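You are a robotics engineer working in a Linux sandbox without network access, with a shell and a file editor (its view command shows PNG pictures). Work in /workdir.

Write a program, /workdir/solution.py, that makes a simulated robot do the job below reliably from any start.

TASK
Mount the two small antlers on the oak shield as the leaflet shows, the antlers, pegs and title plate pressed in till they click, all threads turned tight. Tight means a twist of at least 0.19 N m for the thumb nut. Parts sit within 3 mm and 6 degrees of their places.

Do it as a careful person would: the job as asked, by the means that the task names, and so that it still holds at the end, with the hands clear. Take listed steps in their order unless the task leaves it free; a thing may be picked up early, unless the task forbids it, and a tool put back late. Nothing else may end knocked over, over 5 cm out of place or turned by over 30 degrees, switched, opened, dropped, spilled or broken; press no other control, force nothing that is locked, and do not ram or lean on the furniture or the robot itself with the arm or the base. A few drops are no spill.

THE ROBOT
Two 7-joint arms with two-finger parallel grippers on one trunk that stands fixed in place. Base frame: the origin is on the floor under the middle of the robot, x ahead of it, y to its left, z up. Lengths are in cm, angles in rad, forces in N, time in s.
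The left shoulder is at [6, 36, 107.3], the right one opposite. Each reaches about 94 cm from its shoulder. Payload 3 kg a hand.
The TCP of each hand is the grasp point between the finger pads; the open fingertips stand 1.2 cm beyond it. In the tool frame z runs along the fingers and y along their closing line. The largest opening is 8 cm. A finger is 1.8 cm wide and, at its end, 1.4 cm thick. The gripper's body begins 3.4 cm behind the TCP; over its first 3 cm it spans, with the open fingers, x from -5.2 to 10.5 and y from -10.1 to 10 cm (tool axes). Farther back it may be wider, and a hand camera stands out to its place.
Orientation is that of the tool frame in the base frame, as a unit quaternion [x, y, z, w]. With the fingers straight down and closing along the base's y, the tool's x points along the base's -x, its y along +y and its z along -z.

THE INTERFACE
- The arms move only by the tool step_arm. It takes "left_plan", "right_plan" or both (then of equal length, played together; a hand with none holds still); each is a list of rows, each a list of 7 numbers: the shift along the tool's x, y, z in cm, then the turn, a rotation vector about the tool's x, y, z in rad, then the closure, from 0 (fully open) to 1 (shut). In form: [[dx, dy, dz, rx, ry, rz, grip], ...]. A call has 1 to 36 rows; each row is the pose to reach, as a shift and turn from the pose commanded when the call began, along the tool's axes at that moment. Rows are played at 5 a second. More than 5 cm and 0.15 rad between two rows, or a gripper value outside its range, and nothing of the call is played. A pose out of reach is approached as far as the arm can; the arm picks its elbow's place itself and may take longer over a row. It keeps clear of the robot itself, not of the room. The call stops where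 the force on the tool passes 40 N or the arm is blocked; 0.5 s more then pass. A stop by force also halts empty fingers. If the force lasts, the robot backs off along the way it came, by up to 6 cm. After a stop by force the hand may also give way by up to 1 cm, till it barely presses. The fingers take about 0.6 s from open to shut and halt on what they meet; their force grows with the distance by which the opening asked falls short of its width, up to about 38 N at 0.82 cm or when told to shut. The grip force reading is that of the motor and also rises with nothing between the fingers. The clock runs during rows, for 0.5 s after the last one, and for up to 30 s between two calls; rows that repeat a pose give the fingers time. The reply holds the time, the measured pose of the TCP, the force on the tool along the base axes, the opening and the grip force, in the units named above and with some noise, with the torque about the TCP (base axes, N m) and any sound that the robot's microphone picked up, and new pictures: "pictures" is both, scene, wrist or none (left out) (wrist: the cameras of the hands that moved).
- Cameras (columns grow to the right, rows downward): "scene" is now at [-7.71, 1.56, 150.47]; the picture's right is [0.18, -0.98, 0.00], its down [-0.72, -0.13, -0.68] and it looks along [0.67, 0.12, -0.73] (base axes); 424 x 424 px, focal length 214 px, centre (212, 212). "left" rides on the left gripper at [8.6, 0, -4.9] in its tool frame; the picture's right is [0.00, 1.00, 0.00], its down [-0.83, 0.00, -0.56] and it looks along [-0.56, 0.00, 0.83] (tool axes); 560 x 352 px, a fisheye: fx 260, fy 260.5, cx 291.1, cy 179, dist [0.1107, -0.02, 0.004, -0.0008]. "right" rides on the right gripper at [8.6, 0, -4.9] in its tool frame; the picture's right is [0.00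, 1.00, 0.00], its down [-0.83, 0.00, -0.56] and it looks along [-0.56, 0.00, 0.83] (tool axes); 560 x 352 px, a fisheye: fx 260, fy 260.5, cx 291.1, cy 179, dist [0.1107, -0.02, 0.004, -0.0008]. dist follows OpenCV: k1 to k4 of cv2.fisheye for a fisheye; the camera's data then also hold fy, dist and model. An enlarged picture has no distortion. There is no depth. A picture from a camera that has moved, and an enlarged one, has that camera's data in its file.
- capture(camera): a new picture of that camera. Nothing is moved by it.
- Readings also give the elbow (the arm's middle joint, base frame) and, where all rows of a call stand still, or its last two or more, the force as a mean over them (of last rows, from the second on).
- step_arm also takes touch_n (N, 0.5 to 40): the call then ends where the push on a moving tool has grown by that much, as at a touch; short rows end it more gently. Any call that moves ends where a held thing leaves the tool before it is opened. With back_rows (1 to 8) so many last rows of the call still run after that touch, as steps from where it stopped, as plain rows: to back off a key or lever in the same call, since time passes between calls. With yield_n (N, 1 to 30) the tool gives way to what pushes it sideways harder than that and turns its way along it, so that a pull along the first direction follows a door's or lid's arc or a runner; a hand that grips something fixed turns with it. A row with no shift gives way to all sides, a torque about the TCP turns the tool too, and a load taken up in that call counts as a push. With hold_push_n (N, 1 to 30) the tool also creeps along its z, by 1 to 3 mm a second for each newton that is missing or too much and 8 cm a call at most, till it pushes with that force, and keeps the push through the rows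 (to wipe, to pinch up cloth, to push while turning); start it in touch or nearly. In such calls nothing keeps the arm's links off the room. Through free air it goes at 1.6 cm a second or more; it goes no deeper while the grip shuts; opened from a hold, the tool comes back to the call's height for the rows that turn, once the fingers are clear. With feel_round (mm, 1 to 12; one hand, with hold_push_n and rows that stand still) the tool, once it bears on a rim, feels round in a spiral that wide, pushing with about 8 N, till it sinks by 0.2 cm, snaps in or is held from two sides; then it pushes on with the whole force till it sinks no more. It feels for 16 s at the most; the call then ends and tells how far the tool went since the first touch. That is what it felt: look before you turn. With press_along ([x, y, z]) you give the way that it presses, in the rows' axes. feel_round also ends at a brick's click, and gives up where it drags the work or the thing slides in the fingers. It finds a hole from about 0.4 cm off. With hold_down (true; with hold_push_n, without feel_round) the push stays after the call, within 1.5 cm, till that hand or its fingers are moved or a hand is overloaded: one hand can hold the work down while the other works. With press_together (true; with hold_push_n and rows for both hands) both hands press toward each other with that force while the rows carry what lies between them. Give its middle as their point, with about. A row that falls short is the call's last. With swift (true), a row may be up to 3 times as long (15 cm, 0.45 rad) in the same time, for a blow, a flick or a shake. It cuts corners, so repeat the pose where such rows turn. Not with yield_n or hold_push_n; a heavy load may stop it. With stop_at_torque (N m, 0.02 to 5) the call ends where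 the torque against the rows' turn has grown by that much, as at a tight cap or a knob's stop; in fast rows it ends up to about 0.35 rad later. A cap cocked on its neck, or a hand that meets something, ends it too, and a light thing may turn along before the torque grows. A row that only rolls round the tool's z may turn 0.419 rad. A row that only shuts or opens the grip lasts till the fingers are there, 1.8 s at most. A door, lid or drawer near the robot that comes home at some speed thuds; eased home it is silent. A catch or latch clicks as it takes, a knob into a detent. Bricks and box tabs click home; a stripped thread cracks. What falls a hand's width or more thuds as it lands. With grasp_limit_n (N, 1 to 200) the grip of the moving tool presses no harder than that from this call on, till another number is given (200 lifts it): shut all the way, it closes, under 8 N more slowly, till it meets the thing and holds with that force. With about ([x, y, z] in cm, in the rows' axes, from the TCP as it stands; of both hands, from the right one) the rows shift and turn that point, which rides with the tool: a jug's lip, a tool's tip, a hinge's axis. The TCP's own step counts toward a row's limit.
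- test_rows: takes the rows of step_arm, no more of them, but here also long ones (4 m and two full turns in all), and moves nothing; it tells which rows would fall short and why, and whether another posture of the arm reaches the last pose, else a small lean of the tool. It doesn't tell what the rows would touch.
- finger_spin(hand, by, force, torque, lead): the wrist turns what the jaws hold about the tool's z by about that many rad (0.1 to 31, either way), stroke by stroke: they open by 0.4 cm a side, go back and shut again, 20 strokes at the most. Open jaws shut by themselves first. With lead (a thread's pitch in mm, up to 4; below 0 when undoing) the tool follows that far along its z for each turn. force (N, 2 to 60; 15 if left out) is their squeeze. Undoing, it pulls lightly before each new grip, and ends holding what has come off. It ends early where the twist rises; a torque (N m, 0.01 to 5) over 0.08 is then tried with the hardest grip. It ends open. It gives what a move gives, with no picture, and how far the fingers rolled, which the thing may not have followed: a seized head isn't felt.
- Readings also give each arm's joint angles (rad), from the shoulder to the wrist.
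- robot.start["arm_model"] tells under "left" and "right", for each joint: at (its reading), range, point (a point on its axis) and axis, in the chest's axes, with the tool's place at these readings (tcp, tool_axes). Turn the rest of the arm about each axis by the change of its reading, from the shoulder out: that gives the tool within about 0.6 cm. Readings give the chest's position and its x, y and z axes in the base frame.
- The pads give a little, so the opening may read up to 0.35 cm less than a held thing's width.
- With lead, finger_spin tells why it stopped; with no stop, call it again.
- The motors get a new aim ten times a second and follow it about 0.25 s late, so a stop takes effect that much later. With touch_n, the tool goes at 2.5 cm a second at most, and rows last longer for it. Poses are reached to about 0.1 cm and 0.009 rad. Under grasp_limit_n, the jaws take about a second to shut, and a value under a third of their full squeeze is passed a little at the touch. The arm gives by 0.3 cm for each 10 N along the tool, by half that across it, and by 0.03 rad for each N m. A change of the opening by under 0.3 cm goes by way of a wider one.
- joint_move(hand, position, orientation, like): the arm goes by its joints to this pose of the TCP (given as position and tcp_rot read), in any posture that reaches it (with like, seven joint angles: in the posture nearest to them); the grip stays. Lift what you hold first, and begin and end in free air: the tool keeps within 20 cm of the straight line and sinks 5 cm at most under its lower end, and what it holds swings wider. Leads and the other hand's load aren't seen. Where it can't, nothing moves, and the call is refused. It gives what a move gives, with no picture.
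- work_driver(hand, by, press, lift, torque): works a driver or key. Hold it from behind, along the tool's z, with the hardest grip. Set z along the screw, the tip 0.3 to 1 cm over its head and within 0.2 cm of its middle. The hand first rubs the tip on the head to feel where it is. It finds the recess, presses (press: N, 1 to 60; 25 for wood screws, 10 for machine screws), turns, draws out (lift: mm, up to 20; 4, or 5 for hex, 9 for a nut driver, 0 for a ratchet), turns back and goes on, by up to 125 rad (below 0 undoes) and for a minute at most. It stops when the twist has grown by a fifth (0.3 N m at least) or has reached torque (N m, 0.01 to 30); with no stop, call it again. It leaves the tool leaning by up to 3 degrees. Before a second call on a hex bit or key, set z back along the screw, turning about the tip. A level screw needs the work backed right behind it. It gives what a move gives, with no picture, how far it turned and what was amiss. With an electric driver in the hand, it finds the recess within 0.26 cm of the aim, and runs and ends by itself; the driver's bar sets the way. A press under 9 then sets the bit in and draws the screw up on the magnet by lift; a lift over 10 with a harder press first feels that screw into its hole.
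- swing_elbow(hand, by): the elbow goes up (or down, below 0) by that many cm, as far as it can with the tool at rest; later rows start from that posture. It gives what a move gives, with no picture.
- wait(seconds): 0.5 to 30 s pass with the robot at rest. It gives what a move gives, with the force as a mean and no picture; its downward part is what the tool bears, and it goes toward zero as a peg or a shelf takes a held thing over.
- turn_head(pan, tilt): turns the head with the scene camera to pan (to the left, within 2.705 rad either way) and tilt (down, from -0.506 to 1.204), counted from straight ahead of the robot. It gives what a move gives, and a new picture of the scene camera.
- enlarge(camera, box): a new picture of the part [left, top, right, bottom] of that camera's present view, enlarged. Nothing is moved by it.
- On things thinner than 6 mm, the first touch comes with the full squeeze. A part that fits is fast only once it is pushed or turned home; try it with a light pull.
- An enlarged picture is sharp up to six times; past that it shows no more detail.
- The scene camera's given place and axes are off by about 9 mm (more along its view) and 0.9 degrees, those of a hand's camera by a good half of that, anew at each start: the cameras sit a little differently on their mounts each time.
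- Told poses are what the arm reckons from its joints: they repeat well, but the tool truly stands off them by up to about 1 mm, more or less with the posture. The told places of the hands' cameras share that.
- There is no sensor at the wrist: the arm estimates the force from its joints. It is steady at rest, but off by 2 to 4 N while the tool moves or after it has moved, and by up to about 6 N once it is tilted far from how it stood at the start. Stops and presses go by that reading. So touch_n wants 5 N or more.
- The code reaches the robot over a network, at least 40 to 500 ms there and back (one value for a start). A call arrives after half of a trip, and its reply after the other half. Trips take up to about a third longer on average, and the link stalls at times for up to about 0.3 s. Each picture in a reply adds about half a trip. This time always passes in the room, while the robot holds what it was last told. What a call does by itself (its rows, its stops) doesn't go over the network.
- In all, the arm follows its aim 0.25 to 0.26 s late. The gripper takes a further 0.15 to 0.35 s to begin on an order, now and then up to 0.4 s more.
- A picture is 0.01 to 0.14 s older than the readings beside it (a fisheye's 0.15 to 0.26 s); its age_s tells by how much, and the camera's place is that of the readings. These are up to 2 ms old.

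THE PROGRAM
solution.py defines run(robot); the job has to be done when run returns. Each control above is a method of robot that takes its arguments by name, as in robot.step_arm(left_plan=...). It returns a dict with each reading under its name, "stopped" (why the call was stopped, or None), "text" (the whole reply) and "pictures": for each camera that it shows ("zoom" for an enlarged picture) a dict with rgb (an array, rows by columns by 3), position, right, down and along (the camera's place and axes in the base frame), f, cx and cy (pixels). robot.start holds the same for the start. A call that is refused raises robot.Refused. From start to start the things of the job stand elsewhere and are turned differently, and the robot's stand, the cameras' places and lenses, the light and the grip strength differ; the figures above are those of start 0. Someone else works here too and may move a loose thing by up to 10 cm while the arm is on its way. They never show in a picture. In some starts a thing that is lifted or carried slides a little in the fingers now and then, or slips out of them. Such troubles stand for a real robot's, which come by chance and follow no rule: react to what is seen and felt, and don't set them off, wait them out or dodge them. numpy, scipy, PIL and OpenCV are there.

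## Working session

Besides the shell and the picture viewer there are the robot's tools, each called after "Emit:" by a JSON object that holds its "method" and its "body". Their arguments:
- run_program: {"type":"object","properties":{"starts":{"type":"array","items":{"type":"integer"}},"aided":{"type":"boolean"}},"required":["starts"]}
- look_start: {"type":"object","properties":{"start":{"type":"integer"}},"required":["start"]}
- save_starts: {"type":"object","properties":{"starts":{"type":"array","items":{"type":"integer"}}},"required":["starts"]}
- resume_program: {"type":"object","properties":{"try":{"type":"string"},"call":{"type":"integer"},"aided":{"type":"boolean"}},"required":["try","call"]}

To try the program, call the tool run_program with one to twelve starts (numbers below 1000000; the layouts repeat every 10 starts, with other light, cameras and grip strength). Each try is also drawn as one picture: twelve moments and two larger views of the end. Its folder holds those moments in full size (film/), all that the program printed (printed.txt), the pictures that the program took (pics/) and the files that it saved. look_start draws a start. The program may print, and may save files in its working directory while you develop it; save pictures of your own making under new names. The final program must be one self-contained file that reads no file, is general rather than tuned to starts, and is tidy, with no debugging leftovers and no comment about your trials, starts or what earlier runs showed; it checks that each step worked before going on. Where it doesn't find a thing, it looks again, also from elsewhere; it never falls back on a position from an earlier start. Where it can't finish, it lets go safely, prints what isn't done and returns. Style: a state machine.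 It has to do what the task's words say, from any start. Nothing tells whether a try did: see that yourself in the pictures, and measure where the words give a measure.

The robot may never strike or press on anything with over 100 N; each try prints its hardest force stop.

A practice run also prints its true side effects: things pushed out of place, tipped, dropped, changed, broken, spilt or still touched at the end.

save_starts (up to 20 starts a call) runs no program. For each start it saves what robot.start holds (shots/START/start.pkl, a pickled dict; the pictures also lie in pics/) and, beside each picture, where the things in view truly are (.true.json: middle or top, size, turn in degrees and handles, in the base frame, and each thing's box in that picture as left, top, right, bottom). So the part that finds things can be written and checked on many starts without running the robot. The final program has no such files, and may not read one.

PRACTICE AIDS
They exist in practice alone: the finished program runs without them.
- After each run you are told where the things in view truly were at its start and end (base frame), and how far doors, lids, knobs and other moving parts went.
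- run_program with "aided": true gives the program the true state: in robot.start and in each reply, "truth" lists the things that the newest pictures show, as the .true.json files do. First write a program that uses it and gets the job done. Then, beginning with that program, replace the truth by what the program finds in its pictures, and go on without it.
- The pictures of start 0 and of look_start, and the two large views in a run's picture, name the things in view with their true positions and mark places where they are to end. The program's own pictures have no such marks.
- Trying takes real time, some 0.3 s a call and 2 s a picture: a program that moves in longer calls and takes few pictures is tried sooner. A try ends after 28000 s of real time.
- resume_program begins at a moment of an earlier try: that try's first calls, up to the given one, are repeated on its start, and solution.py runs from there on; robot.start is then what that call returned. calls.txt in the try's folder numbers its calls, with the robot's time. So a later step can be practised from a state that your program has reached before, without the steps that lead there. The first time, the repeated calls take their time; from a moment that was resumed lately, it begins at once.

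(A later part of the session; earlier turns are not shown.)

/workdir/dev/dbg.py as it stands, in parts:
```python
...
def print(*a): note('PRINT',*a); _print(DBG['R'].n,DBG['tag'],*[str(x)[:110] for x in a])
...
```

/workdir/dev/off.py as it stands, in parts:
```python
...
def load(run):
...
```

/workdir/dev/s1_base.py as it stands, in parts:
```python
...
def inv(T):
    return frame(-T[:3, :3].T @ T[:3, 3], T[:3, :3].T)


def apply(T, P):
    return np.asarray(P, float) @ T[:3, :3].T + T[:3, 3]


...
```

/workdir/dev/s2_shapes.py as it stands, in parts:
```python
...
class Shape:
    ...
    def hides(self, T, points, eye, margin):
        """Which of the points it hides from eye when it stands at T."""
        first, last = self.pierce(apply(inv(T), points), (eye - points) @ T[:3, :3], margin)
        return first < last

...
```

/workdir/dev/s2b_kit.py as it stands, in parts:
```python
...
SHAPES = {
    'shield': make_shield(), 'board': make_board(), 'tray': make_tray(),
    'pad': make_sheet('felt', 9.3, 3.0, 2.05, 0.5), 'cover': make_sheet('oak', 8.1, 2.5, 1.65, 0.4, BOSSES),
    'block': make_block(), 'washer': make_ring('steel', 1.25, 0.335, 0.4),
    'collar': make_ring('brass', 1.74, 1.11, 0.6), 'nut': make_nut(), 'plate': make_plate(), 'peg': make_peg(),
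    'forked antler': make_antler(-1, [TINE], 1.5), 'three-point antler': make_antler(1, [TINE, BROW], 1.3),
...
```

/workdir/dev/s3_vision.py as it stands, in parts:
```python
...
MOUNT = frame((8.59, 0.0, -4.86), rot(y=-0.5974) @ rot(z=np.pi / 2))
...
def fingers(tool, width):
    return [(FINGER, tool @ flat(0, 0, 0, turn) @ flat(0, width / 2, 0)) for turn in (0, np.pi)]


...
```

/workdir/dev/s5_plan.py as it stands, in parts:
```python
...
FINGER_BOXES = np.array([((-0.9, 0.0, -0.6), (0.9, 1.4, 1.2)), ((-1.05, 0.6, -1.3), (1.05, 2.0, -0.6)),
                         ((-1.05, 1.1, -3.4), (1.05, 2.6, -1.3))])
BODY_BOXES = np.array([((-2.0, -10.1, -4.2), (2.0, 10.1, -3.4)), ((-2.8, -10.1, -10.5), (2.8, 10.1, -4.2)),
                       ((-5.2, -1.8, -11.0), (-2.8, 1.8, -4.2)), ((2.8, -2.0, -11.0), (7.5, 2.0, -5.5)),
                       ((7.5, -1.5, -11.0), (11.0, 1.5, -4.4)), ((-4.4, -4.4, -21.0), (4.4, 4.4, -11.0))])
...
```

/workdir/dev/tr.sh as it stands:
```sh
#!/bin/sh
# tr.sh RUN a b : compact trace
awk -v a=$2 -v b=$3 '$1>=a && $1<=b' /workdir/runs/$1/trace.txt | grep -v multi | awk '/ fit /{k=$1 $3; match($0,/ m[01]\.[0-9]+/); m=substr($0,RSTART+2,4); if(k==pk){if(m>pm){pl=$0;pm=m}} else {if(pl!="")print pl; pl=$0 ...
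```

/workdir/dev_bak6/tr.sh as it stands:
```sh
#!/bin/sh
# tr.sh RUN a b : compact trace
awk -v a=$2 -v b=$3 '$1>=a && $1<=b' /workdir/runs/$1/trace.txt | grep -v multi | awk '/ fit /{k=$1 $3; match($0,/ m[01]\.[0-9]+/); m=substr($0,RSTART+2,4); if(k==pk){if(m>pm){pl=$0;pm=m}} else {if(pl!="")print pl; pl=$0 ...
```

Emit:
{"method": "run_program", "body": {"starts": [70,71,72,73,74], "aided": true}}

```text
start 70: the program ran to its end; ended at 1246 s after 515 calls; force stops 0; side effects: none; picture: runs/047_start70/film.png
truly, at the start (base frame, cm): oak shield middle [70.2, 26.6, 77.5], turned 88.0 degrees; backing pad middle [61.8, 58.6, 75.8], turned -95.0 degrees; walnut block middle [78.9, 53.0, 75.7], turned -88.0 degrees; leather cover middle [70.8, 57.9, 75.8], turned -95.0 degrees; thick washer middle [64.1, 8.4, 76.5], turned -179.0 degrees; thick washer middle [64.2, 2.6, 76.5], turned -179.0 degrees; brass collar middle [64.3, -4.1, 76.6], turned -179.0 degrees; brass collar middle [64.4, -10.9, 76.6], turned -179.0 degrees; thumb nut middle [86.4, 33.6, 74.8], turned 99.0 degrees; thumb nut middle [89.4, 14.2, 74.8], turned -11.0 degrees; forked antler middle [91.3, 53.3, 74.9], turned -172.0 degrees; three-point antler middle [87.3, -5.3, 74.8], turned -8.0 degrees; title plate middle [58.5, -7.2, 74.8], turned -83.0 degrees; hanging peg middle [79.0, 8.6, 76.9], turned -63.0 degrees; hanging peg middle [56.9, 9.5, 76.9], turned -14.0 degrees; hanging peg middle [76.8, -10.3, 76.9], turned -6.0 degrees
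truly, at the end (base frame, cm): oak shield middle [69.8, 26.8, 77.5], turned 84.0 degrees; backing pad middle [64.3, 27.3, 76.2], turned -95.0 degrees; walnut block middle [64.3, 27.4, 78.2], turned 85.0 degrees; leather cover middle [64.3, 27.4, 79.1], turned -95.0 degrees; thick washer middle [64.8, 33.6, 79.5], turned 179.0 degrees; thick washer middle [63.7, 21.3, 79.5], turned -176.0 degrees; brass collar middle [64.0, 25.2, 79.6], turned -165.0 degrees; brass collar middle [64.4, 29.6, 79.6], turned 180.0 degrees; thumb nut middle [63.7, 21.2, 80.5], turned 19.0 degrees; thumb nut middle [64.9, 33.5, 80.5], turned 67.0 degrees; forked antler middle [57.6, 22.5, 83.3], turned 85.0 degrees; three-point antler middle [58.6, 33.6, 83.3], turned 84.0 degrees; title plate middle [70.6, 26.7, 75.7], turned 84.0 degrees; hanging peg middle [74.9, 32.6, 77.6], turned -50.0 degrees; hanging peg middle [73.7, 20.2, 77.7], turned 0.0 degrees; hanging peg middle [77.8, 26.1, 77.7], turned -82.0 degrees
111 cover.insert insert: stopped in row 9 (left hand): the held thing left the tool; the commanded pose is now the measured one
444 three-.insert insert: the three-point antler is not in the hand as it was
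466 three-.insert insert: the three-point antler is not in the hand as it was
514 end.finish all parts are mounted
real 1658 pics 163

start 71: the program ran to its end; ended at 1316 s after 504 calls; force stops 0; side effects: none; picture: runs/047_start71/film.png
truly, at the start (base frame, cm): oak shield middle [81.3, 17.2, 77.5], turned -87.0 degrees; backing pad middle [61.0, 41.3, 75.8], turned -87.0 degrees; walnut block middle [78.4, 42.3, 75.7], turned -86.0 degrees; leather cover middle [70.0, 41.8, 75.8], turned -87.0 degrees; thick washer middle [63.1, -2.5, 76.5], turned 180.0 degrees; thick washer middle [63.1, -8.3, 76.5], turned 180.0 degrees; brass collar middle [63.1, -15.0, 76.6], turned 180.0 degrees; brass collar middle [63.1, -21.8, 76.6], turned 180.0 degrees; thumb nut middle [63.9, 24.2, 74.8], turned 166.0 degrees; thumb nut middle [82.3, -2.2, 74.8], turned 9.0 degrees; forked antler middle [91.3, 43.3, 74.9], turned -172.0 degrees; three-point antler middle [87.3, -15.3, 74.8], turned -8.0 degrees; title plate middle [74.4, -21.2, 75.0], turned 26.0 degrees; hanging peg middle [58.1, 1.2, 76.9], turned -157.0 degrees; hanging peg middle [69.6, -27.2, 76.9], turned -122.0 degrees; hanging peg middle [74.4, -1.8, 76.9], turned 162.0 degrees
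truly, at the end (base frame, cm): oak shield middle [75.2, 19.2, 77.5], turned -108.0 degrees; backing pad middle [80.4, 17.6, 76.2], turned 72.0 degrees; walnut block middle [80.5, 17.5, 78.2], turned -108.0 degrees; leather cover middle [80.5, 17.4, 79.1], turned -108.0 degrees; thick washer middle [78.6, 11.7, 79.5], turned -174.0 degrees; thick washer middle [82.3, 23.4, 79.5], turned 116.0 degrees; brass collar middle [81.2, 19.7, 79.6], turned -165.0 degrees; brass collar middle [79.8, 15.5, 79.6], turned 180.0 degrees; thumb nut middle [82.4, 23.4, 80.5], turned 148.0 degrees; thumb nut middle [78.6, 11.6, 80.5], turned -27.0 degrees; forked antler middle [88.0, 21.0, 83.3], turned -106.0 degrees; three-point antler middle [84.7, 10.3, 83.3], turned -109.0 degrees; title plate middle [74.5, 19.4, 75.7], turned -108.0 degrees; hanging peg middle [72.9, 26.5, 77.6], turned -142.0 degrees; hanging peg middle [67.7, 21.8, 77.7], turned -123.0 degrees; hanging peg middle [69.1, 14.7, 77.6], turned 162.0 degrees
454 three-.insert insert: stopped in row 15 (right hand): the held thing left the tool; the commanded pose is now the measured o
503 end.finish all parts are mounted
real 1735 pics 153

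start 72: the program ran to its end; ended at 2168 s after 775 calls; force stops 0; side effects: none; picture: runs/047_start72/film.png
truly, at the start (base frame, cm): oak shield middle [71.6, 24.2, 77.5], turned -85.0 degrees; backing pad middle [62.4, 57.0, 75.8], turned -94.0 degrees; walnut block middle [79.4, 61.0, 75.7], turned 90.0 degrees; leather cover middle [71.4, 56.5, 75.8], turned -94.0 degrees; thick washer middle [62.7, 5.4, 76.5], turned -179.0 degrees; thick washer middle [62.7, -0.4, 76.5], turned -179.0 degrees; brass collar middle [62.8, -7.1, 76.6], turned -179.0 degrees; brass collar middle [62.9, -13.9, 76.6], turned -179.0 degrees; thumb nut middle [54.8, 28.0, 74.8], turned -35.0 degrees; thumb nut middle [56.3, 6.1, 74.8], turned -26.0 degrees; forked antler middle [91.3, 53.3, 74.9], turned -172.0 degrees; three-point antler middle [87.3, -5.3, 74.8], turned -8.0 degrees; title plate middle [74.0, -12.3, 74.8], turned 111.0 degrees; hanging peg middle [56.3, -2.8, 76.9], turned -50.0 degrees; hanging peg middle [90.2, 9.6, 76.9], turned 150.0 degrees; hanging peg middle [74.7, 3.2, 76.9], turned 133.0 degrees
truly, at the end (base frame, cm): oak shield middle [71.6, 24.0, 77.5], turned -86.0 degrees; backing pad middle [77.1, 24.2, 76.2], turned -86.0 degrees; walnut block middle [77.1, 24.3, 78.2], turned -86.0 degrees; leather cover middle [77.2, 24.3, 79.1], turned -86.0 degrees; thick washer middle [76.7, 30.6, 79.5], turned -159.0 degrees; thick washer middle [77.5, 18.2, 79.5], turned -127.0 degrees; brass collar middle [77.2, 22.1, 79.6], turned -166.0 degrees; brass collar middle [76.9, 26.6, 79.6], turned -136.0 degrees; thumb nut middle [76.7, 30.5, 80.5], turned -50.0 degrees; thumb nut middle [77.6, 18.1, 80.5], turned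 -27.0 degrees; forked antler middle [82.9, 30.2, 83.3], turned -86.0 degrees; three-point antler middle [83.7, 19.1, 83.3], turned -87.0 degrees; title plate middle [70.9, 23.9, 75.7], turned -86.0 degrees; hanging peg middle [67.7, 17.4, 77.7], turned -22.0 degrees; hanging peg middle [63.7, 23.5, 77.7], turned -166.0 degrees; hanging peg middle [66.8, 29.8, 77.6], turned 160.0 degrees
416 three-.check check: the three-point antler does not sit right
774 end.finish all parts are mounted
real 2642 pics 283

start 73: the program ran to its end; ended at 1222 s after 459 calls; force stops 0; side effects: none; picture: runs/047_start73/film.png
truly, at the start (base frame, cm): oak shield middle [71.6, 29.3, 77.5], turned -92.0 degrees; backing pad middle [60.1, 55.2, 75.8], turned -81.0 degrees; walnut block middle [78.2, 61.0, 75.7], turned 86.0 degrees; leather cover middle [69.0, 56.6, 75.8], turned -81.0 degrees; thick washer middle [63.2, 7.9, 76.5], turned 177.0 degrees; thick washer middle [63.0, 2.1, 76.5], turned 177.0 degrees; brass collar middle [62.7, -4.6, 76.6], turned 177.0 degrees; brass collar middle [62.3, -11.3, 76.6], turned 177.0 degrees; thumb nut middle [75.9, -5.6, 74.8], turned -81.0 degrees; thumb nut middle [56.0, -7.3, 74.8], turned 151.0 degrees; forked antler middle [91.3, 53.3, 74.9], turned -172.0 degrees; three-point antler middle [87.3, -5.3, 74.8], turned -8.0 degrees; title plate middle [90.2, 13.7, 74.8], turned -47.0 degrees; hanging peg middle [62.9, 13.7, 76.9], turned -108.0 degrees; hanging peg middle [55.4, 23.3, 76.9], turned 119.0 degrees; hanging peg middle [76.4, 13.9, 76.9], turned 106.0 degrees
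truly, at the end (base frame, cm): oak shield middle [71.2, 28.9, 77.5], turned -94.0 degrees; backing pad middle [76.7, 28.5, 76.2], turned -94.0 degrees; walnut block middle [76.7, 28.5, 78.2], turned -93.0 degrees; leather cover middle [76.8, 28.5, 79.1], turned -93.0 degrees; thick washer middle [76.3, 22.3, 79.5], turned -175.0 degrees; thick washer middle [77.1, 34.7, 79.5], turned -161.0 degrees; brass collar middle [76.8, 30.8, 79.6], turned -152.0 degrees; brass collar middle [76.6, 26.3, 79.6], turned -156.0 degrees; thumb nut middle [76.4, 22.3, 80.5], turned -113.0 degrees; thumb nut middle [77.1, 34.7, 80.5], turned 107.0 degrees; forked antler middle [83.3, 33.7, 83.3], turned -93.0 degrees; three-point antler middle [82.6, 22.5, 83.3], turned -95.0 degrees; title plate middle [70.4, 28.9, 75.7], turned -94.0 degrees; hanging peg middle [63.3, 29.3, 77.6], turned -96.0 degrees; hanging peg middle [67.2, 35.3, 77.6], turned 117.0 degrees; hanging peg middle [66.4, 22.9, 77.6], turned 103.0 degrees
456 end.finish all parts are mounted
real 1635 pics 142

start 74: the program ran to its end; ended at 1368 s after 460 calls; force stops 0; side effects: none; picture: runs/047_start74/film.png
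truly, at the start (base frame, cm): oak shield middle [75.2, 22.7, 77.5], turned 173.0 degrees; backing pad middle [58.6, 48.5, 75.8], turned -90.0 degrees; walnut block middle [76.7, 48.4, 75.7], turned -99.0 degrees; leather cover middle [67.6, 48.5, 75.8], turned -90.0 degrees; thick washer middle [63.5, 3.2, 76.5], turned 179.0 degrees; thick washer middle [63.4, -2.6, 76.5], turned 179.0 degrees; brass collar middle [63.2, -9.3, 76.6], turned 179.0 degrees; brass collar middle [63.1, -16.1, 76.6], turned 179.0 degrees; thumb nut middle [93.3, 24.7, 74.8], turned -96.0 degrees; thumb nut middle [76.3, -11.5, 74.8], turned -134.0 degrees; forked antler middle [91.3, 48.3, 74.9], turned -172.0 degrees; three-point antler middle [87.3, -10.3, 74.8], turned -8.0 degrees; title plate middle [68.9, -14.7, 75.6], turned -91.0 degrees; hanging peg middle [92.8, 12.1, 76.9], turned -25.0 degrees; hanging peg middle [55.4, -4.8, 76.9], turned 154.0 degrees; hanging peg middle [61.4, -22.8, 76.9], turned -119.0 degrees
truly, at the end (base frame, cm): oak shield middle [74.8, 24.5, 77.5], turned 160.0 degrees; backing pad middle [73.0, 19.4, 76.2], turned -20.0 degrees; walnut block middle [73.0, 19.4, 78.2], turned 160.0 degrees; leather cover middle [72.9, 19.4, 79.1], turned -20.0 degrees; thick washer middle [78.7, 17.3, 79.5], turned 85.0 degrees; thick washer middle [67.1, 21.4, 79.5], turned -124.0 degrees; brass collar middle [75.0, 18.6, 79.6], turned -162.0 degrees; brass collar middle [70.9, 20.2, 79.6], turned 179.0 degrees; thumb nut middle [67.1, 21.5, 80.5], turned -56.0 degrees; thumb nut middle [78.8, 17.3, 80.5], turned -143.0 degrees; forked antler middle [76.1, 11.7, 83.3], turned 160.0 degrees; three-point antler middle [65.6, 15.5, 83.3], turned 159.0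 degrees; title plate middle [75.1, 25.3, 75.7], turned 160.0 degrees; hanging peg middle [77.5, 32.1, 77.6], turned -125.0 degrees; hanging peg middle [82.2, 26.7, 77.7], turned 173.0 degrees; hanging peg middle [70.5, 30.9, 77.6], turned -99.0 degrees
422 three-.push_home push_home: the three-point antler does not click
427 three-.insert insert: as it is held, the three-point antler does not go to its place
459 end.finish all parts are mounted
real 1816 pics 140
```

```bash
cd /workdir; grep -E "== (forked|three-).choose" runs/047_start72/trace.txt | head; dev/tr.sh 047_start72 385 420 170; grep -E "==|plan|PRINT|snap|pop|left the tool" runs/047_start72/trace.txt | awk '$1>415' | cut -c1-150 | tr -s ' '
```

```text
 349 == forked.choose tries 0 t None
 368 == three-.choose tries 0 t None
 388 == three-.choose tries 1 t None
 419 == three-.choose tries 2 t 1090.8
 442 == three-.choose tries 3 t 1160.7
 463 == three-.choose tries 4 t 1225.1
 484 == three-.choose tries 5 t 1289.0
 505 == three-.choose tries 6 t 1354.1
 526 == three-.choose tries 7 t 1419.6
 548 == three-.choose tries 8 t 1487.8
 385 r {'grasp_limit_n': 200.0} [75.78 -5.02 77.58] w 2.56 F [ 2.5 -0.2 2.5] 
 386 r {'grasp_limit_n': 200.0} [75.78 -5.02 77.58] w 3.46 F [ 2.6 -0.3 2.7] 
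 388 fit 3pt m0.88 s1.00 d [-0.05 -0.13 0. ] [ 0.7 -1.5 0.4] 
 388 == three-.choose 1
 388 plan left 3.6 w 2.08 at [78.01 -7.42 75.33] G [1.29 0.85 3.71] [-0.67 0.37 -0.64] spot None 0.6 s
 388 == three-.pick 1
 391 fit 3pt m0.81 s0.84 d [0.29 0.17 0. ] [ 0.1 -0.7 -1.1] 
 392 l {'touch_n': 8} [75.34 -3.61 80.53] w 3.16 F [-0.4 0.7 0.2] 
 393 fit 3pt m0.67 s0.82 d [-0.02 -0.02 0.01] [0.3 0.5 0.3] 
 394 l {'touch_n': 8} [75.95 -4.56 77.2 ] w 3.16 F [-1.6 -1.4 1.2] 
 395 fit 3pt m0.58 s0.69 d [-0.05 0.04 0. ] [-0.3 -1. -0.1] 
 396 l {'grasp_limit_n': 200} [75.96 -4.55 77.23] w 2.16 F [-1.4 -1.1 -0.6] 
 396 == three-.insert 1 t 1044.0
 398 fit 3pt m0.87 s0.56 d [-0.29 -0.43 -0.26] [-0.8 3.2 -4.7] 
 398 fit shield m0.70 s0.41 d [ 0.05 -0.08 -0. ] [-0.1 0. -0.4] err [-0.05 0.05 -0. ] tilt 0.1/0
 401 fit 3pt m0.87 s0.65 d [-0. -0.01 0. ] [-0.3 0.3 -0.1] 
 401 fit shield m0.69 s0.39 d [-0.02 0.01 -0.01] [-0.1 0.1 -0.3] err [-0.07 0.04 -0.01] tilt 0.1/0
 404 l {'touch_n': 6} [78.54 21.46 85.53] w 2.16 F [-1. 0.5 1.2] r4 TOUCH
 406 l {'touch_n': 5} [77.84 22.05 85.78] w 2.16 F [0.8 0.8 1.8] r7 TOUCH
 407 l {'hold_push_n': 5.0} [78.51 21.37 85. ] w 2.14 F [ 3.6 -3.3 1.5] 
 408 l {'touch_n': 6} [78.56 21.34 83.75] w 2.14 F [ 3. -1.5 2.5] 
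 409 fit 3pt m0.79 s0.52 d [-0.06 -0.12 0.13] [-0.3 -1.4 -1.7] 
 409 fit shield m0.74 s0.36 d [ 0.03 -0.03 -0.01] [-0. 0.1 0.1] err [-0.04 0. -0.01] tilt 0.1/0
 409 == three-.push_home 1
 410 l {'hold_push_n': 10} [78.65 21.29 83.56] w 2.14 F [ 2.8 -1.5 9.3] heard: snap
 410 == three-.release 1 t 1077.9
 411 l {'grasp_limit_n': 200.0} [78.65 21.34 83.75] w 2.58 F [-0.6 1.3 4.1] 
 412 l {'grasp_limit_n': 200.0} [78.65 21.4 83.84] w 2.87 F [-2.1 1.1 2.6] 
 413 l {} [76.01 14.83 88.67] w 2.93 F [0.5 0.5 0.3] heard: pop
 413 == three-.check 1 t 1084.6
 414 fit shield m0.74 s1.00 d [-0.18 -0.3 -0.01] [-0.1 -0. -1.9] err [-0.03 0.1 -0.01] tilt 0.1/0
 414 fit 3pt m0.84 s0.48 d [-0.05 -0.29 -1.04] [ 2.5 0.1 -1.2] 
 415 fit shield m0.75 s1.00 d [-0. 0. -0.01] [-0.1 -0. 0. ] err [-0.04 0.09 -0.01] tilt 0.1/0
 415 fit 3pt m0.78 s0.48 d [-0.05 -0.29 -1.05] [ 2.5 0.1 -1.3] 
 416 fit shield m0.75 s1.00 d [-0.01 0. -0.01] [-0.1 -0. -0. ] err [-0.04 0.09 -0.01] tilt 0.1/0
 416 fit 3pt m0.81 s0.48 d [-0.05 -0.29 -1.05] [ 2.6 0.1 -1.2] 
 416 PRINT check: the 3pt does not sit right
 416 == three-.recover 2
 417 l {'grasp_limit_n': 200.0} [76.02 14.83 88.67] w 3.42 F [0.7 0.8 0.4] 
 418 l {'grasp_limit_n': 200.0} [76.02 14.83 88.67] w 4.33 F [0.8 0.6 0.7] 
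 419 == three-.choose 2 t 1090.8
 416 PRINT check: the three-point antler does not sit right
 416 == three-.recover tries 2 t None
 419 == three-.choose tries 2 t 1090.8
 435 plan left 0.6 w 2.12 at [77.44 22.22 80.02] G [0.67 0.73 3.26] [-0.09 0.17 -0.98] spot None 52.7 s
 435 == three-.pick tries 2 t None
 442 == three-.choose tries 3 t 1160.7
 456 plan left 0.6 w 2.12 at [77.41 22.2 80.07] G [0.67 0.73 3.26] [-0.09 0.17 -0.98] spot None 49.1 s
 456 == three-.pick tries 3 t None
 463 == three-.choose tries 4 t 1225.1
 477 plan left 0.6 w 2.12 at [77.44 22.18 80.1 ] G [0.67 0.73 3.26] [-0.09 0.17 -0.98] spot None 47.9 s
 477 == three-.pick tries 4 t None
 484 == three-.choose tries 5 t 1289.0
 498 plan left 0.6 w 2.12 at [77.42 22.21 80.1 ] G [0.67 0.73 3.26] [-0.09 0.17 -0.98] spot None 54.0 s
 498 == three-.pick tries 5 t None
 505 == three-.choose tries 6 t 1354.1
 519 plan left 0.6 w 2.12 at [77.41 22.19 80.11] G [0.67 0.73 3.26] [-0.09 0.17 -0.98] spot None 56.9 s
 519 == three-.pick tries 6 t None
 526 == three-.choose tries 7 t 1419.6
 540 plan left 0.6 w 2.12 at [77.41 22.21 80.1 ] G [0.67 0.73 3.26] [-0.09 0.17 -0.98] spot None 62.5 s
 540 == three-.pick tries 7 t None
 548 == three-.choose tries 8 t 1487.8
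 562 plan left 0.6 w 2.12 at [77.41 22.2 80.07] G [0.67 0.73 3.26] [-0.09 0.17 -0.98] spot None 58.4 s
 562 == three-.pick tries 8 t None
 569 == three-.choose tries 9 t 1554.7
 583 plan left 0.6 w 2.12 at [77.44 22.2 80.06] G [0.67 0.73 3.26] [-0.09 0.17 -0.98] spot None 54.2 s
 583 == three-.pick tries 9 t None
 590 == three-.choose tries 10 t 1623.4
 604 plan left 0.6 w 2.12 at [77.4 22.19 80.08] G [0.67 0.73 3.26] [-0.09 0.17 -0.98] spot None 51.3 s
 604 == three-.pick tries 10 t None
 611 == three-.choose tries 11 t 1689.3
 625 plan left 0.6 w 2.12 at [77.44 22.25 80.05] G [0.67 0.73 3.26] [-0.09 0.17 -0.98] spot None 50.7 s
 625 == three-.pick tries 11 t None
 633 == three-.choose tries 12 t 1755.9
 647 plan left 0.6 w 2.12 at [77.45 22.23 80.09] G [0.67 0.73 3.26] [-0.09 0.17 -0.98] spot None 50.3 s
 647 == three-.pick tries 12 t None
 654 == three-.choose tries 13 t 1821.3
 668 plan left 0.6 w 2.12 at [77.41 22.2 80.09] G [0.67 0.73 3.26] [-0.09 0.17 -0.98] spot None 54.2 s
 668 == three-.pick tries 13 t None
 675 == three-.choose tries 14 t 1886.9
 689 plan left 0.6 w 2.12 at [77.43 22.24 80.06] G [0.67 0.73 3.26] [-0.09 0.17 -0.98] spot None 54.5 s
 689 == three-.pick tries 14 t None
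 696 == three-.choose tries 15 t 1951.1
 710 plan left 0.6 w 2.12 at [77.41 22.22 80.1 ] G [0.67 0.73 3.26] [-0.09 0.17 -0.98] spot None 54.0 s
 710 == three-.pick tries 15 t None
 717 == three-.choose tries 16 t 2014.8
 731 plan left 0.6 w 2.12 at [77.45 22.21 80.05] G [0.67 0.73 3.26] [-0.09 0.17 -0.98] spot None 63.5 s
 731 == three-.pick tries 16 t None
 738 == three-.choose tries 17 t 2078.5
 752 plan left 0.7 w 2.12 at [77.39 22.22 80.04] G [0.72 0.73 3.51] [-0.14 0.09 -0.99] spot None 60.5 s
 752 == three-.pick tries 17 t None
 762 == three-.insert tries 17 t None
 769 == three-.push_home tries 17 t None
 770 l {'hold_push_n': 10} [78.18 21.37 83.4 ] w 2.11 F [ 0.6 -0.2 9.7] Tz -0.09 heard: snap
 770 == three-.release tries 17 t 2158.8
 773 == three-.check tries 17 t 2164.9
 774 == three-.done tries 17 t None
 774 == end.choose tries 0 t None
 774 == end.finish tries 0 t None
 774 PRINT all parts are mounted
```

```bash
cd /workdir; dev/tr.sh 047_start72 435 443 170; dev/tr.sh 047_start72 752 763 170; cd dev; python3 lg.py 047_start72 401,409,414,438 401,409,414,441 3 1
```

```text
 435 plan left 0.6 w 2.12 at [77.44 22.22 80.02] G [0.67 0.73 3.26] [-0.09 0.17 -0.98] spot None 52.7 s
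 435 == three-.pick 2
 437 fit 3pt m0.86 s0.71 d [-0. -0.03 0. ] [-0.2 0.1 0.3] 
 438 l {'touch_n': 8} [77.54 21.03 86.6 ] w 3.23 F [ 1.6 -0.4 0.1] 
 439 fit 3pt m0.91 s0.37 d [ 0.06 -0. -0. ] [-0.7 0.2 -0.2] 
 440 l {'touch_n': 8} [78.19 21.48 83.27] w 3.23 F [-0.8 0. -1.6] 
 441 fit 3pt m0.98 s0.18 d [ 0.09 -0.08 0. ] [-0.1 -0.2 -0.3] 
 442 == three-.choose 3 t 1160.7
 752 plan left 0.7 w 2.12 at [77.39 22.22 80.04] G [0.72 0.73 3.51] [-0.14 0.09 -0.99] spot None 60.5 s
 752 == three-.pick 17
 754 fit 3pt m0.92 s0.87 d [ 0.04 -0.06 0. ] [ 0.1 -0.3 0.4] 
 755 l {'touch_n': 8} [77.81 20.8 86.91] w 3.18 F [ 0.5 1. -2.3] 
 756 fit 3pt m0.88 s0.36 d [ 0.08 -0.01 0. ] [ 0. -0.2 -0. ] 
 757 l {'touch_n': 8} [78.2 21.42 83.42] w 3.18 F [ 0.1 1.4 -0.3] 
 758 l {'touch_n': 8} [78.22 21.32 83.43] w 3.18 F [-0.2 1. -0.8] 
 759 fit 3pt m0.92 s0.20 d [ 0.05 -0.01 -0. ] [-0.1 -0.2 0. ] 
 760 l {'grasp_limit_n': 200} [78.2 21.26 83.49] w 2.11 F [-1.3 -2.5 -0.3] 
 762 fit 3pt m0.84 s0.43 d [ 0.06 0.05 -0.54] [3.3 4.2 0.6] 
 762 == three-.insert 17
```

View /workdir/pics/a.png

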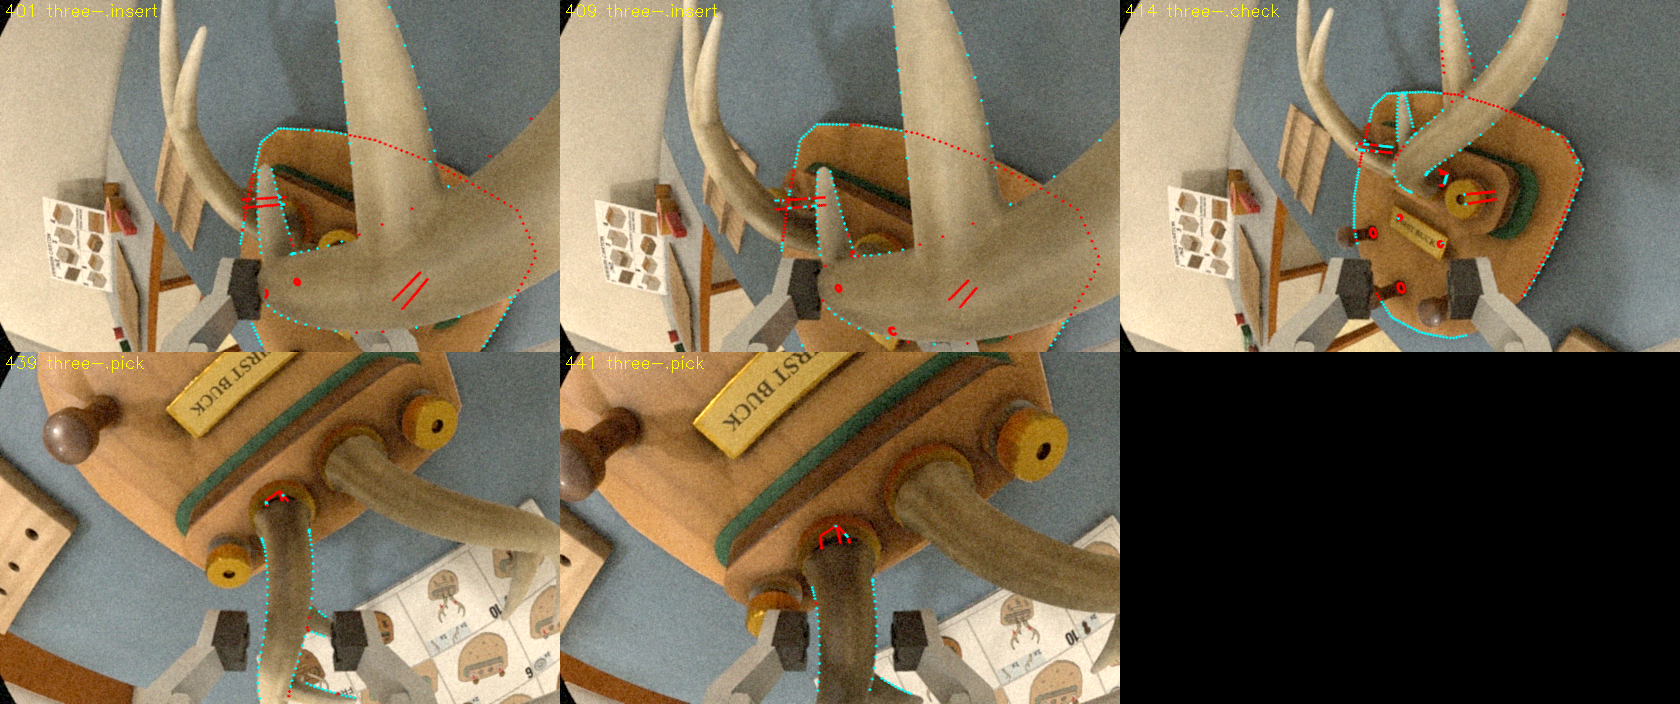

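```bash
cd /workdir; for s in 70 71 73 74; do echo "== $s"; n=$(grep -E "== forked.choose" runs/047_start$s/trace.txt | head -1 | awk '{print $1}'); grep -E "plan|PRINT|snap|pop|left the tool|hold_push_n': 5" runs/047_start$s/trace.txt | awk -v n=$n '$1>=n' | cut -c1-130 | tr -s ' '; done; dev/tr.sh 047_start70 436 445 150;  dev/tr.sh 047_start74 400 427 150
```

```text
== 70
 368 plan left 1.7 w 2.12 at [86.78 59.49 75.77] G [-0.61 0.65 3.24] [-0.11 0.44 -0.89] spot None 0.7 s
 384 l {'hold_push_n': 5.0} [63.32 24.32 83.83] w 2.16 F [ 0.7 -1.4 -0.8] Tz 0.0 
 387 l {'hold_push_n': 10} [63.27 24.25 83.17] w 2.16 F [-5.5 -1.1 9. ] Tz 0.13 heard: snap
 391 plan right 8.3 w 2.08 at [ 82.72 -11.76 75.74] G [1.03 0.7 3.51] [-0.28 0.88 -0.38] spot [78. -2.3 75.4] 1.4 s
 411 plan left 4.2 w 2.02 at [77.98 -2.43 75.5 ] G [1.51 1.6 3.97] [-0.62 0.42 -0.66] spot None 0.6 s
 434 plan left 6.2 w 2.02 at [78.12 -2.3 75.49] G [1.83 1.32 4.33] [-0.59 0.5 -0.64] spot None 61.1 s
 444 PRINT insert: the three-point antler is not in the hand as it was
 455 plan left 4.2 w 2.02 at [77.98 40.16 75.38] G [1.51 1.6 3.97] [-0.62 0.42 -0.66] spot None 0.4 s
 466 PRINT insert: the three-point antler is not in the hand as it was
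 477 plan left 4.2 w 2.08 at [77.92 40.15 75.36] G [1.09 0.94 3.58] [-0.57 0.37 -0.73] spot None 0.5 s
 496 l {'hold_push_n': 5.0} [63.24 30.68 85.33] w 2.13 F [-6. 0. -2.5] Tz 0.04 
 506 l {'hold_push_n': 5.0} [63.13 30.72 84.83] w 2.13 F [-4.3 1.3 0.4] Tz 0.2 
 510 l {'hold_push_n': 10} [63.19 30.79 83.48] w 2.13 F [-5.4 3.9 9.1] Tz 0.0 heard: snap
 514 PRINT all parts are mounted
== 71
 424 plan left 1.5 w 2.12 at [86.72 49.55 75.8 ] G [-0.63 0.67 3.25] [-0.06 0.37 -0.93] spot None 0.7 s
 440 l {'hold_push_n': 10} [81.98 20.19 83.32] w 2.16 F [-6.5 2.7 8.1] Tz 0.13 heard: snap
 444 plan right 5.9 w 2.08 at [ 82.81 -21.57 75.74] G [1.07 0.65 3.71] [-0.27 0.72 -0.64] spot None 0.8 s
 454 r {} [82.06 -5.65 88.58] w 0.0 F [-4.6 0.1 -1. ] Tz -0.01 heard: thud | stopped in row 15 (right hand): the held thing l
 454 PRINT insert: stopped in row 15 (right hand): the held thing left the tool; the commanded pose is now the measured one
 464 plan right 8.6 w 0.96 at [ 86.21 -22.91 78.13] G [ 0.13 -0. -1.58] [-0.26 0. 0.97] HAND spot [63.78 7.04 89.14] 29
 489 plan left 0.3 w 2.12 at [63.31 -8.47 92.71] G [0.72 0.71 3.28] [-0.09 0.07 -0.99] spot None 2.7 s
 499 l {'hold_push_n': 10} [80.35 14.3 83.12] w 2.16 F [ 0.8 -3.6 9.6] Tz 0.09 heard: snap
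 503 PRINT all parts are mounted
== 73
 393 plan left 1.7 w 2.12 at [86.69 59.56 75.75] G [-0.61 0.65 3.24] [-0.11 0.44 -0.89] spot None 0.6 s
 408 l {'hold_push_n': 10} [77.45 32.23 83.18] w 2.18 F [-1.1 -1.1 8.4] Tz 0.38 heard: snap
 412 plan right 7.5 w 2.08 at [ 82.76 -11.71 75.73] G [0.94 0.97 3.41] [-0.18 0.83 -0.53] spot [75.5 5.2 75.4] 1.0 s
 430 plan left 3.6 w 2.08 at [75.54 5.05 75.27] G [1.29 0.85 3.71] [-0.67 0.37 -0.64] spot None 0.5 s
 452 l {'hold_push_n': 10} [77.65 25.68 83.44] w 2.21 F [-0.6 -4.1 9.6] Tz 0.57 heard: snap
 456 PRINT all parts are mounted
== 74
 355 plan left 1.5 w 2.12 at [86.76 54.44 75.76] G [-0.63 0.67 3.25] [-0.06 0.37 -0.93] spot None 0.7 s
 370 l {'hold_push_n': 10} [77.21 16.07 83.32] w 2.14 F [0.2 2.6 8.2] Tz 0.02 heard: snap
 374 plan right 7.5 w 2.15 at [ 82.63 -16.81 75.77] G [0.47 0.48 2.63] [-0.29 0.84 -0.45] spot [60.5 10. 75.4] 0.9 s
 397 plan left 3.9 w 2.12 at [60.92 9.9 75.47] G [0.92 0.57 3.39] [-0.51 0.38 -0.77] spot None 1.1 s
 415 l {'hold_push_n': 5.0} [71.09 17.45 84.71] w 2.28 F [-0.5 7.7 0.5] Tz -0.37 
 422 PRINT push_home: the three-point antler does not click
 423 plan left 4.8 w 2.12 at [72.03 17.65 79.89] G [0.98 0.49 3.38] [-0.56 0.32 -0.76] spot None 3.5 s
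 424 l {} [70.83 17.35 85.02] w 2.28 F [-0.4 4.9 2.9] Tz -0.18 heard: pop
 427 PRINT insert: as it is held, the three-point antler does not go to its place
 440 plan left 5.3 w 2.08 at [57.78 19.88 75.33] G [1. 0.83 3.55] [-0.27 0.72 -0.64] spot None 2.0 s
 455 l {'hold_push_n': 10} [70.74 17.11 83.44] w 2.07 F [-4.4 8.6 10.5] Tz -0.26 heard: snap
 459 PRINT all parts are mounted
 437 fit 3pt m0.94 s0.87 d [ 0.01 0.11 -0. ] [-0.1 -0.1 0.2] 
 438 l {'touch_n': 8} [75.95 3.08 80.52] w 3.12 F [-1.5 0.4 0.7] 
 439 fit 3pt m0.94 s0.88 d [ 0.02 0.01 -0.01] [ 0.1 -0.2 -0.1] 
 440 l {'touch_n': 8} [77.2 2.13 77.44] w 3.12 F [ 0.6 -1.4 0.2] 
 441 fit 3pt m0.92 s0.64 d [ 0.04 0.01 -0. ] [-0. 0.3 0.4] 
 442 l {'grasp_limit_n': 200} [77.2 2.15 77.43] w 2.08 F [-1.8 0.7 -0.8] 
 442 == three-.insert 2 t 1113.1
 444 fit 3pt m0.50 s0.49 d [ 0.14 -0.49 -1.58] [ -1.6 -19.7 6.1] 
 444 PRINT insert: the 3pt is not in the hand as it was
 444 == three-.recover 3
 444 == three-.set_down 3
 400 fit 3pt m0.70 s0.78 d [ 0.62 0.25 -0. ] [ 1.3 -2. -4.3] 
 401 l {'touch_n': 8} [56.89 12.85 79.93] w 3.23 F [-1.1 3.8 1.1] 
 402 fit 3pt m0.52 s0.71 d [ 0.05 -0.13 0. ] [ 0.5 -0.6 0.5] 
 403 l {'touch_n': 8} [58.6 12.02 76.77] w 3.23 F [-1. 4.2 2. ] 
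 404 fit 3pt m0.60 s0.70 d [-0.04 0.05 0.01] [-1.4 -1.5 1. ] 
 405 l {'touch_n': 8} [58.67 12.03 76.97] w 3.23 F [0.5 5.1 1.8] 
 406 l {'grasp_limit_n': 200} [58.64 12.04 77. ] w 2.28 F [-2. 3.7 2.1] 
 406 == three-.insert 1 t 1232.8
 409 fit 3pt m0.70 s0.70 d [-0.31 0.19 -0.2 ] [ 1.2 -1.6 -3.4] 
 409 fit shield m0.79 s0.42 d [ 0.01 -0.01 -0.01] [ 0. 0.1 -1. ] err [-0.03 0.02 -0.01] tilt 0.1/0
 412 l {'touch_n': 6} [71.1 17.4 85.11] w 2.28 F [0.1 6. 1. ] r5 TOUCH
 414 l {'touch_n': 5} [71.78 17.88 85.39] w 2.28 F [0.2 4.4 0.4] r6 TOUCH
 415 l {'hold_push_n': 5.0} [71.09 17.45 84.71] w 2.28 F [-0.5 7.7 0.5] 
 416 l {'touch_n': 6} [71.07 17.44 84.77] w 2.28 F [-1.7 5.7 1.9] r2 TOUCH
 417 fit 3pt m0.76 s0.35 d [-0.49 0.3 0.05] [ 0.1 0.7 -6.3] 
 417 fit shield m0.81 s0.41 d [-0.19 -0.04 -0.01] [ 0.1 -0. 0.8] err [-0.23 -0.02 -0.01] tilt 0.1/0
 417 == three-.push_home 1
 418 l {'hold_push_n': 10} [71.05 17.45 83.68] w 2.28 F [-3.3 6.8 3.7] 
 419 l {'hold_push_n': 16} [71.07 17.43 83.42] w 2.28 F [-7.9 6.6 14.9] 
 420 l {'hold_push_n': 16} [71.07 17.43 83.41] w 2.24 F [-8.1 4.9 16.1] 
 421 l {'hold_push_n': 24} [71.09 17.42 83.39] w 2.24 F [-9.5 5.9 23.2] 
 422 l {'hold_push_n': 30} [71.11 17.41 83.33] w 2.24 F [-11.2 4.9 29.3] 
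 422 PRINT push_home: the 3pt does not click
 422 == three-.recover 2 t 1275.9
 422 == three-.go_on 2 t 1275.9
 423 fit 3pt m0.83 s0.32 d [-0.54 0.31 0.06] [ 0.2 0.7 -6.4] 
 423 plan left 4.8 w 2.12 at [72.03 17.65 79.89] G [0.98 0.49 3.38] [-0.56 0.32 -0.76] spot None 3.5 s
 423 == three-.insert 2
 424 l {} [70.83 17.35 85.02] w 2.28 F [-0.4 4.9 2.9] heard: pop
 427 fit 3pt m0.79 s0.68 d [ 0.09 -0.03 -0.07] [ 0.6 -0.5 0.6] 
 427 fit shield m0.82 s0.41 d [ 0.14 -0.02 -0.01] [ 0. 0.1 -1.1] err [ 0.02 -0.03 -0.01] tilt 0.1/0
 427 PRINT insert: as it is held, the 3pt does not go to its place
 427 == three-.recover 3
 427 == three-.set_down 3
```

```bash
cd /workdir/dev; sed -n 105,160p s2b_kit.py; sed -n 1,45p s3_vision.py | grep -n "MOUNT\|def \|FINGER" ; tail -8 t40.py; cat > t44.py <<'E'
from lg import *
def features(shape,G,w):
    eye=apply(G@MOUNT,[0,0,0]); P=np.array([(x,y,z) for x in(-.55,.55) for y in (-.55,.55) for z in (-1.0,-2.0)])
    hid=shape.hides(np.eye(4),P,eye,0.3)
    for s,T in fingers(G,w): hid|=s.hides(T,P,eye,0.1)
    b=apply(inv(G),shape.body); x,y,z=b.T
    out=[]
    for dx,dy in((0.1,0.7),(0.3,0.8),(0.5,0.9),(0.7,1.0)):
        inside=[(np.abs(x)<hi[0]+dx)&(np.abs(y)>w/2+lo[1]+0.35)&(np.abs(y)<w/2+hi[1]+dy)&(z<hi[2]) for lo,hi in FINGER_BOXES]
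        inside+=[(x>lo[0]-.4-dx)&(x<hi[0]+.4+dx)&(np.abs(y)<hi[1]+.5+dx)&(z<hi[2]+.3+dx) for lo,hi in BODY_BOXES]
        out.append((int(np.any(inside[:3],0).sum()),int(np.any(inside[3:],0).sum())))
    return hid.mean(),out,norm(shape.body-eye,axis=1).min().round(1),np.round(apply(inv(G),[0,0,-2]),1)
if __name__=='__main__':
  for d in sorted(glob.glob('/workdir/runs/0[34]*/log.pkl')):
    run=d.split('/')[3]
    if run[:3] not in('031','036','047'): continue
    log=pickle.load(open(d,'rb')); last=-9
    for e in log:
        if e['tag'].endswith('insert') and e['load'] and 'antler' in e['load'][0][0] and e['fits']:
            if e['n']-last>14:
                k,Gi=e['load'][0]; G=inv(Gi)
                if k[0]=='t': print(run,e['n'],e['hand'][0],G[:3,3].round(1),G[:3,2].round(2),'m',round(e['fits'][0][3],2),*features(SHAPES[k],G,2.12))
            last=e['n']
E
python3 t44.py
```

```text
def make_plate():
    s = Shape('gilt', 2)
    s.rim(oblong(3.59, 1.19), 1.7, 1, (1.0, 0.2), 0.12)
    s.rim(oblong(3.59, 1.19), 1.2, -1, (1.5, 0.4), 0.2)
    s.prism(oblong(3.6, 1.2), 1.2, 1.7)
    for x, _ in PLATE_HOLES:
        s.lathe([(0.0, 0.22), (1.1, 0.22)], x)
        s.prism(circle(0.22, x, 0, 8), 0, 1.2)
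    s.ups += [(0, 0.775, 0.632), (0, -0.775, 0.632), -UP]
    s.exact = True
    return s


def make_peg():
    s = Shape('walnut', 0)
    s.lathe(PEG_PROFILE, step=0.1)
    s.rim(circle(0.48), 0.0, -1, 0.3, 0.1)
    s.rim(circle(0.9), 1.2, -1, 1.5, 0.1)
    s.rim(circle(1.2), 4.6, -1, 0.6, 0.2)
    s.rim(circle(1.17), 5.5, 1, 0.2, 0.2)
    s.balls = np.array([(0, 0, z, r) for z, r in ((1.7, 0.75), (2.3, 0.63), (2.9, 0.64), (3.5, 0.65), (4.1, 0.7))]
                       + [(x, y, 5.0, 0.55) for x, y in circle(0.62, n=12)]
                       + [(x, y, 1.5, 0.32) for x, y in circle(0.58, n=14)] + [(0, 0, 5.0, 0.85)])
    for r, low, high in ((0.48, 0, 1.2), (0.9, 1.2, 2.0), (0.66, 2.0, 4.4), (1.2, 4.4, 5.7)):
        s.prism(circle(r, n=12), low, high)
    s.ups += [(0.996, 0, 0.088)]
    return s


def make_antler(side, tines, burr):
    """side is 1 for the antler that spreads toward its own +x, -1 for its mirror image."""
    s = Shape('bone')
    for knots in [BEAM] + tines:
        s.tube(np.array(knots) * [side, 1, 1, 1])
    h, length = TENON
    sides = [np.array(n, float) for n in ((1, 0, 0), (0, 1, 0), (-1, 0, 0), (0, -1, 0))]
    for a, b in zip(sides, sides[1:] + sides[:1]):
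        corner = h * (a + b)
        s.line(corner - length * UP, corner, a, b, 2.0, 20)
        s.line(corner - length * UP, h * (a - b) - length * UP, a, -UP, 2.0, 10)
    out = level(circle(1, n=48), 0)
    s.edges = np.vstack([s.edges, np.c_[burr * out + 0.25 * UP, np.cross(UP, out), unit(out - 2 * UP),
                                        unit(out + 0.7 * UP), np.ones((len(out), 2))]])
    s.balls = np.vstack([s.balls, [(x, y, 0.35, 0.38) for x, y in circle(1.05, n=20)], [(0, 0, 0.6, 0.7)]])
    s.prism(oblong(h, h), -length, 0)
    s.prism(circle(1.5), 0, 0.6)
    s.ups = [(x * side, y, z) for x, y, z in ((0.305, -0.657, 0.69), (0.68, -0.6, 0.43), (0.38, 0.17, -0.91),
                                              (-0.05, 0.55, -0.83), (-0.74, 0.67, -0.03))]
    s.wobbly = (0, 3)
    return s


def make_board():
    s = Shape('pine')
    outline = oblong(12.5, 5.5, 0.4)
4:MOUNT = frame((8.59, 0.0, -4.86), rot(y=-0.5974) @ rot(z=np.pi / 2))
22:def make_finger():
31:def make_seams():
40:FINGER, SEAMS = make_finger(), make_seams()
43:def fingers(tool, width):
44:    return [(FINGER, tool @ flat(0, 0, 0, turn) @ flat(0, width / 2, 0)) for turn in (0, np.pi)]
            p=plan_part(b.arms,b.room(th),b.table,kind,T,seat,held); held=None
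            if not p: out.append('NONE <<<<'); break
            out.append(f"{p.arm.side[0]}{'H' if p.then else 'S' if p.spot is None else 'R'}{p.cost:.1f}"+('' if p.spot is None or p.then else str(p.spot[2,:3].round(1))))
            if p.spot is None: break
            T=p.spot
            if p.then:
                _,_,sec=next(pairings(th.shape,Grasps([p.grasp],[p.width],[0]),p.then[1])); held=(p.then[0],Grasps([sec[0]],[sec[1]],[0]))
        print(lay,d[14:25],kind[:4],th.pose[:3,3].round(0),'%.0fs'%(time.time()-t),*out,flush=True)
031_start35 452 l [0.7 0.7 3.2] [-0.11 -0.07 -0.99] m 0.62 1.0 [(0, 6), (0, 7), (0, 15), (1, 25)] 9.0 [ 0.3 -0.1  5.3]
031_start36 433 l [0.7 0.6 3.5] [-0.13  0.35 -0.93] m 0.91 1.0 [(0, 0), (0, 0), (0, 0), (0, 0)] 8.9 [ 2.2 -1.1  5. ]
031_start38 423 l [0.7 0.7 3.2] [-0.02  0.08 -1.  ] m 0.88 1.0 [(0, 0), (0, 0), (0, 0), (0, 0)] 8.9 [ 1.3 -0.1  5.2]
031_start39 435 l [0.7 0.6 3.5] [-0.12  0.35 -0.93] m 0.81 1.0 [(0, 0), (0, 0), (0, 0), (0, 0)] 3.4 [-2.2  1.1  5. ]
036_start61 380 r [ 0.6 -0.   2.8] [-0.34  0.67 -0.66] m 0.81 1.0 [(0, 0), (1, 0), (1, 0), (2, 0)] 8.1 [ 3.2 -1.3  3.3]
036_start61 426 l [0.8 0.4 3.1] [-0.56  0.3  -0.77] m 0.9 1.0 [(0, 0), (0, 2), (0, 5), (1, 10)] 8.8 [ 2.2 -1.9  4.3]
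036_start61 445 l [0.9 0.5 3.2] [-0.57  0.3  -0.76] m 0.32 1.0 [(0, 0), (0, 2), (1, 5), (1, 10)] 8.8 [ 2.4 -1.8  4.3]
036_start61 471 l [0.8 1.  3.2] [-0.55  0.13 -0.83] m 0.79 1.0 [(3, 12), (5, 22), (7, 26), (8, 38)] 8.8 [ 2.1 -1.8  4.6]
036_start61 497 l [1.1 0.5 3.3] [-0.58  0.22 -0.78] m 0.86 1.0 [(0, 2), (0, 3), (0, 6), (0, 14)] 9.2 [ 2.1 -1.8  4.7]
036_start62 438 l [0.9 0.7 3.3] [-0.5   0.39 -0.78] m 0.7 1.0 [(0, 0), (0, 0), (0, 0), (0, 3)] 8.6 [ 2.6 -2.1  4.3]
036_start62 465 l [0.9 0.9 3.3] [-0.59  0.31 -0.74] m 0.86 1.0 [(0, 1), (0, 5), (0, 8), (0, 14)] 8.4 [ 2.8 -2.1  4.1]
036_start62 507 l [0.7 0.2 2.8] [-0.6   0.27 -0.75] m 0.87 1.0 [(0, 1), (0, 6), (1, 9), (2, 13)] 8.8 [ 2.2 -1.7  4. ]
036_start68 179 l [0.8 0.6 3.2] [-0.51  0.38 -0.77] m 0.17 1.0 [(0, 0), (0, 0), (0, 0), (0, 0)] 3.0 [-2.5  2.1  4.2]
036_start68 217 l [1.1 0.5 3.5] [-0.61  0.38 -0.69] m 0.8 1.0 [(0, 0), (0, 0), (0, 0), (0, 1)] 3.5 [-2.8  2.3  4.3]
036_start68 237 l [1.1 0.6 3.5] [-0.62  0.37 -0.69] m 0.85 1.0 [(0, 0), (0, 0), (0, 0), (0, 1)] 3.4 [-2.8  2.3  4.3]
047_start70 444 l [1.8 1.3 4.3] [-0.59  0.49 -0.64] m 0.32 1.0 [(0, 0), (0, 0), (0, 0), (0, 0)] 3.3 [-3.7  3.3  4.5]
047_start70 466 l [1.5 1.6 4. ] [-0.62  0.42 -0.66] m 0.41 1.0 [(0, 0), (1, 0), (1, 0), (2, 0)] 2.3 [-3.4  3.3  4.2]
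047_start70 487 l [1.1 1.  3.6] [-0.57  0.37 -0.74] m 0.35 1.0 [(0, 0), (0, 0), (0, 1), (0, 4)] 2.6 [-2.7  2.6  4.4]
047_start71 493 l [0.7 0.7 3.3] [-0.09  0.07 -0.99] m 0.86 1.0 [(0, 0), (0, 0), (0, 0), (0, 6)] 9.0 [ 1.1 -0.4  5.3]
047_start72 398 l [1.3 0.8 3.7] [-0.68  0.37 -0.63] m 0.67 1.0 [(0, 0), (0, 0), (0, 0), (0, 1)] 2.9 [-3.   2.9  4.2]
047_start72 764 l [0.8 0.7 3.6] [-0.11  0.13 -0.99] m 0.76 1.0 [(0, 0), (0, 0), (0, 0), (1, 0)] 9.1 [ 1.3 -0.6  5.5]
047_start73 444 l [1.3 0.9 3.7] [-0.67  0.37 -0.64] m 0.4 1.0 [(0, 0), (0, 0), (0, 0), (0, 1)] 2.9 [-3.1  2.8  4.2]
047_start74 409 l [0.9 0.5 3.4] [-0.51  0.38 -0.77] m 0.7 1.0 [(0, 0), (0, 0), (0, 0), (0, 1)] 3.2 [-2.5  2.1  4.5]
047_start74 450 l [1.  0.8 3.6] [-0.26  0.72 -0.64] m 0.8 1.0 [(0, 0), (0, 0), (0, 0), (0, 0)] 5.4 [-4.2  2.2  3.3]
```

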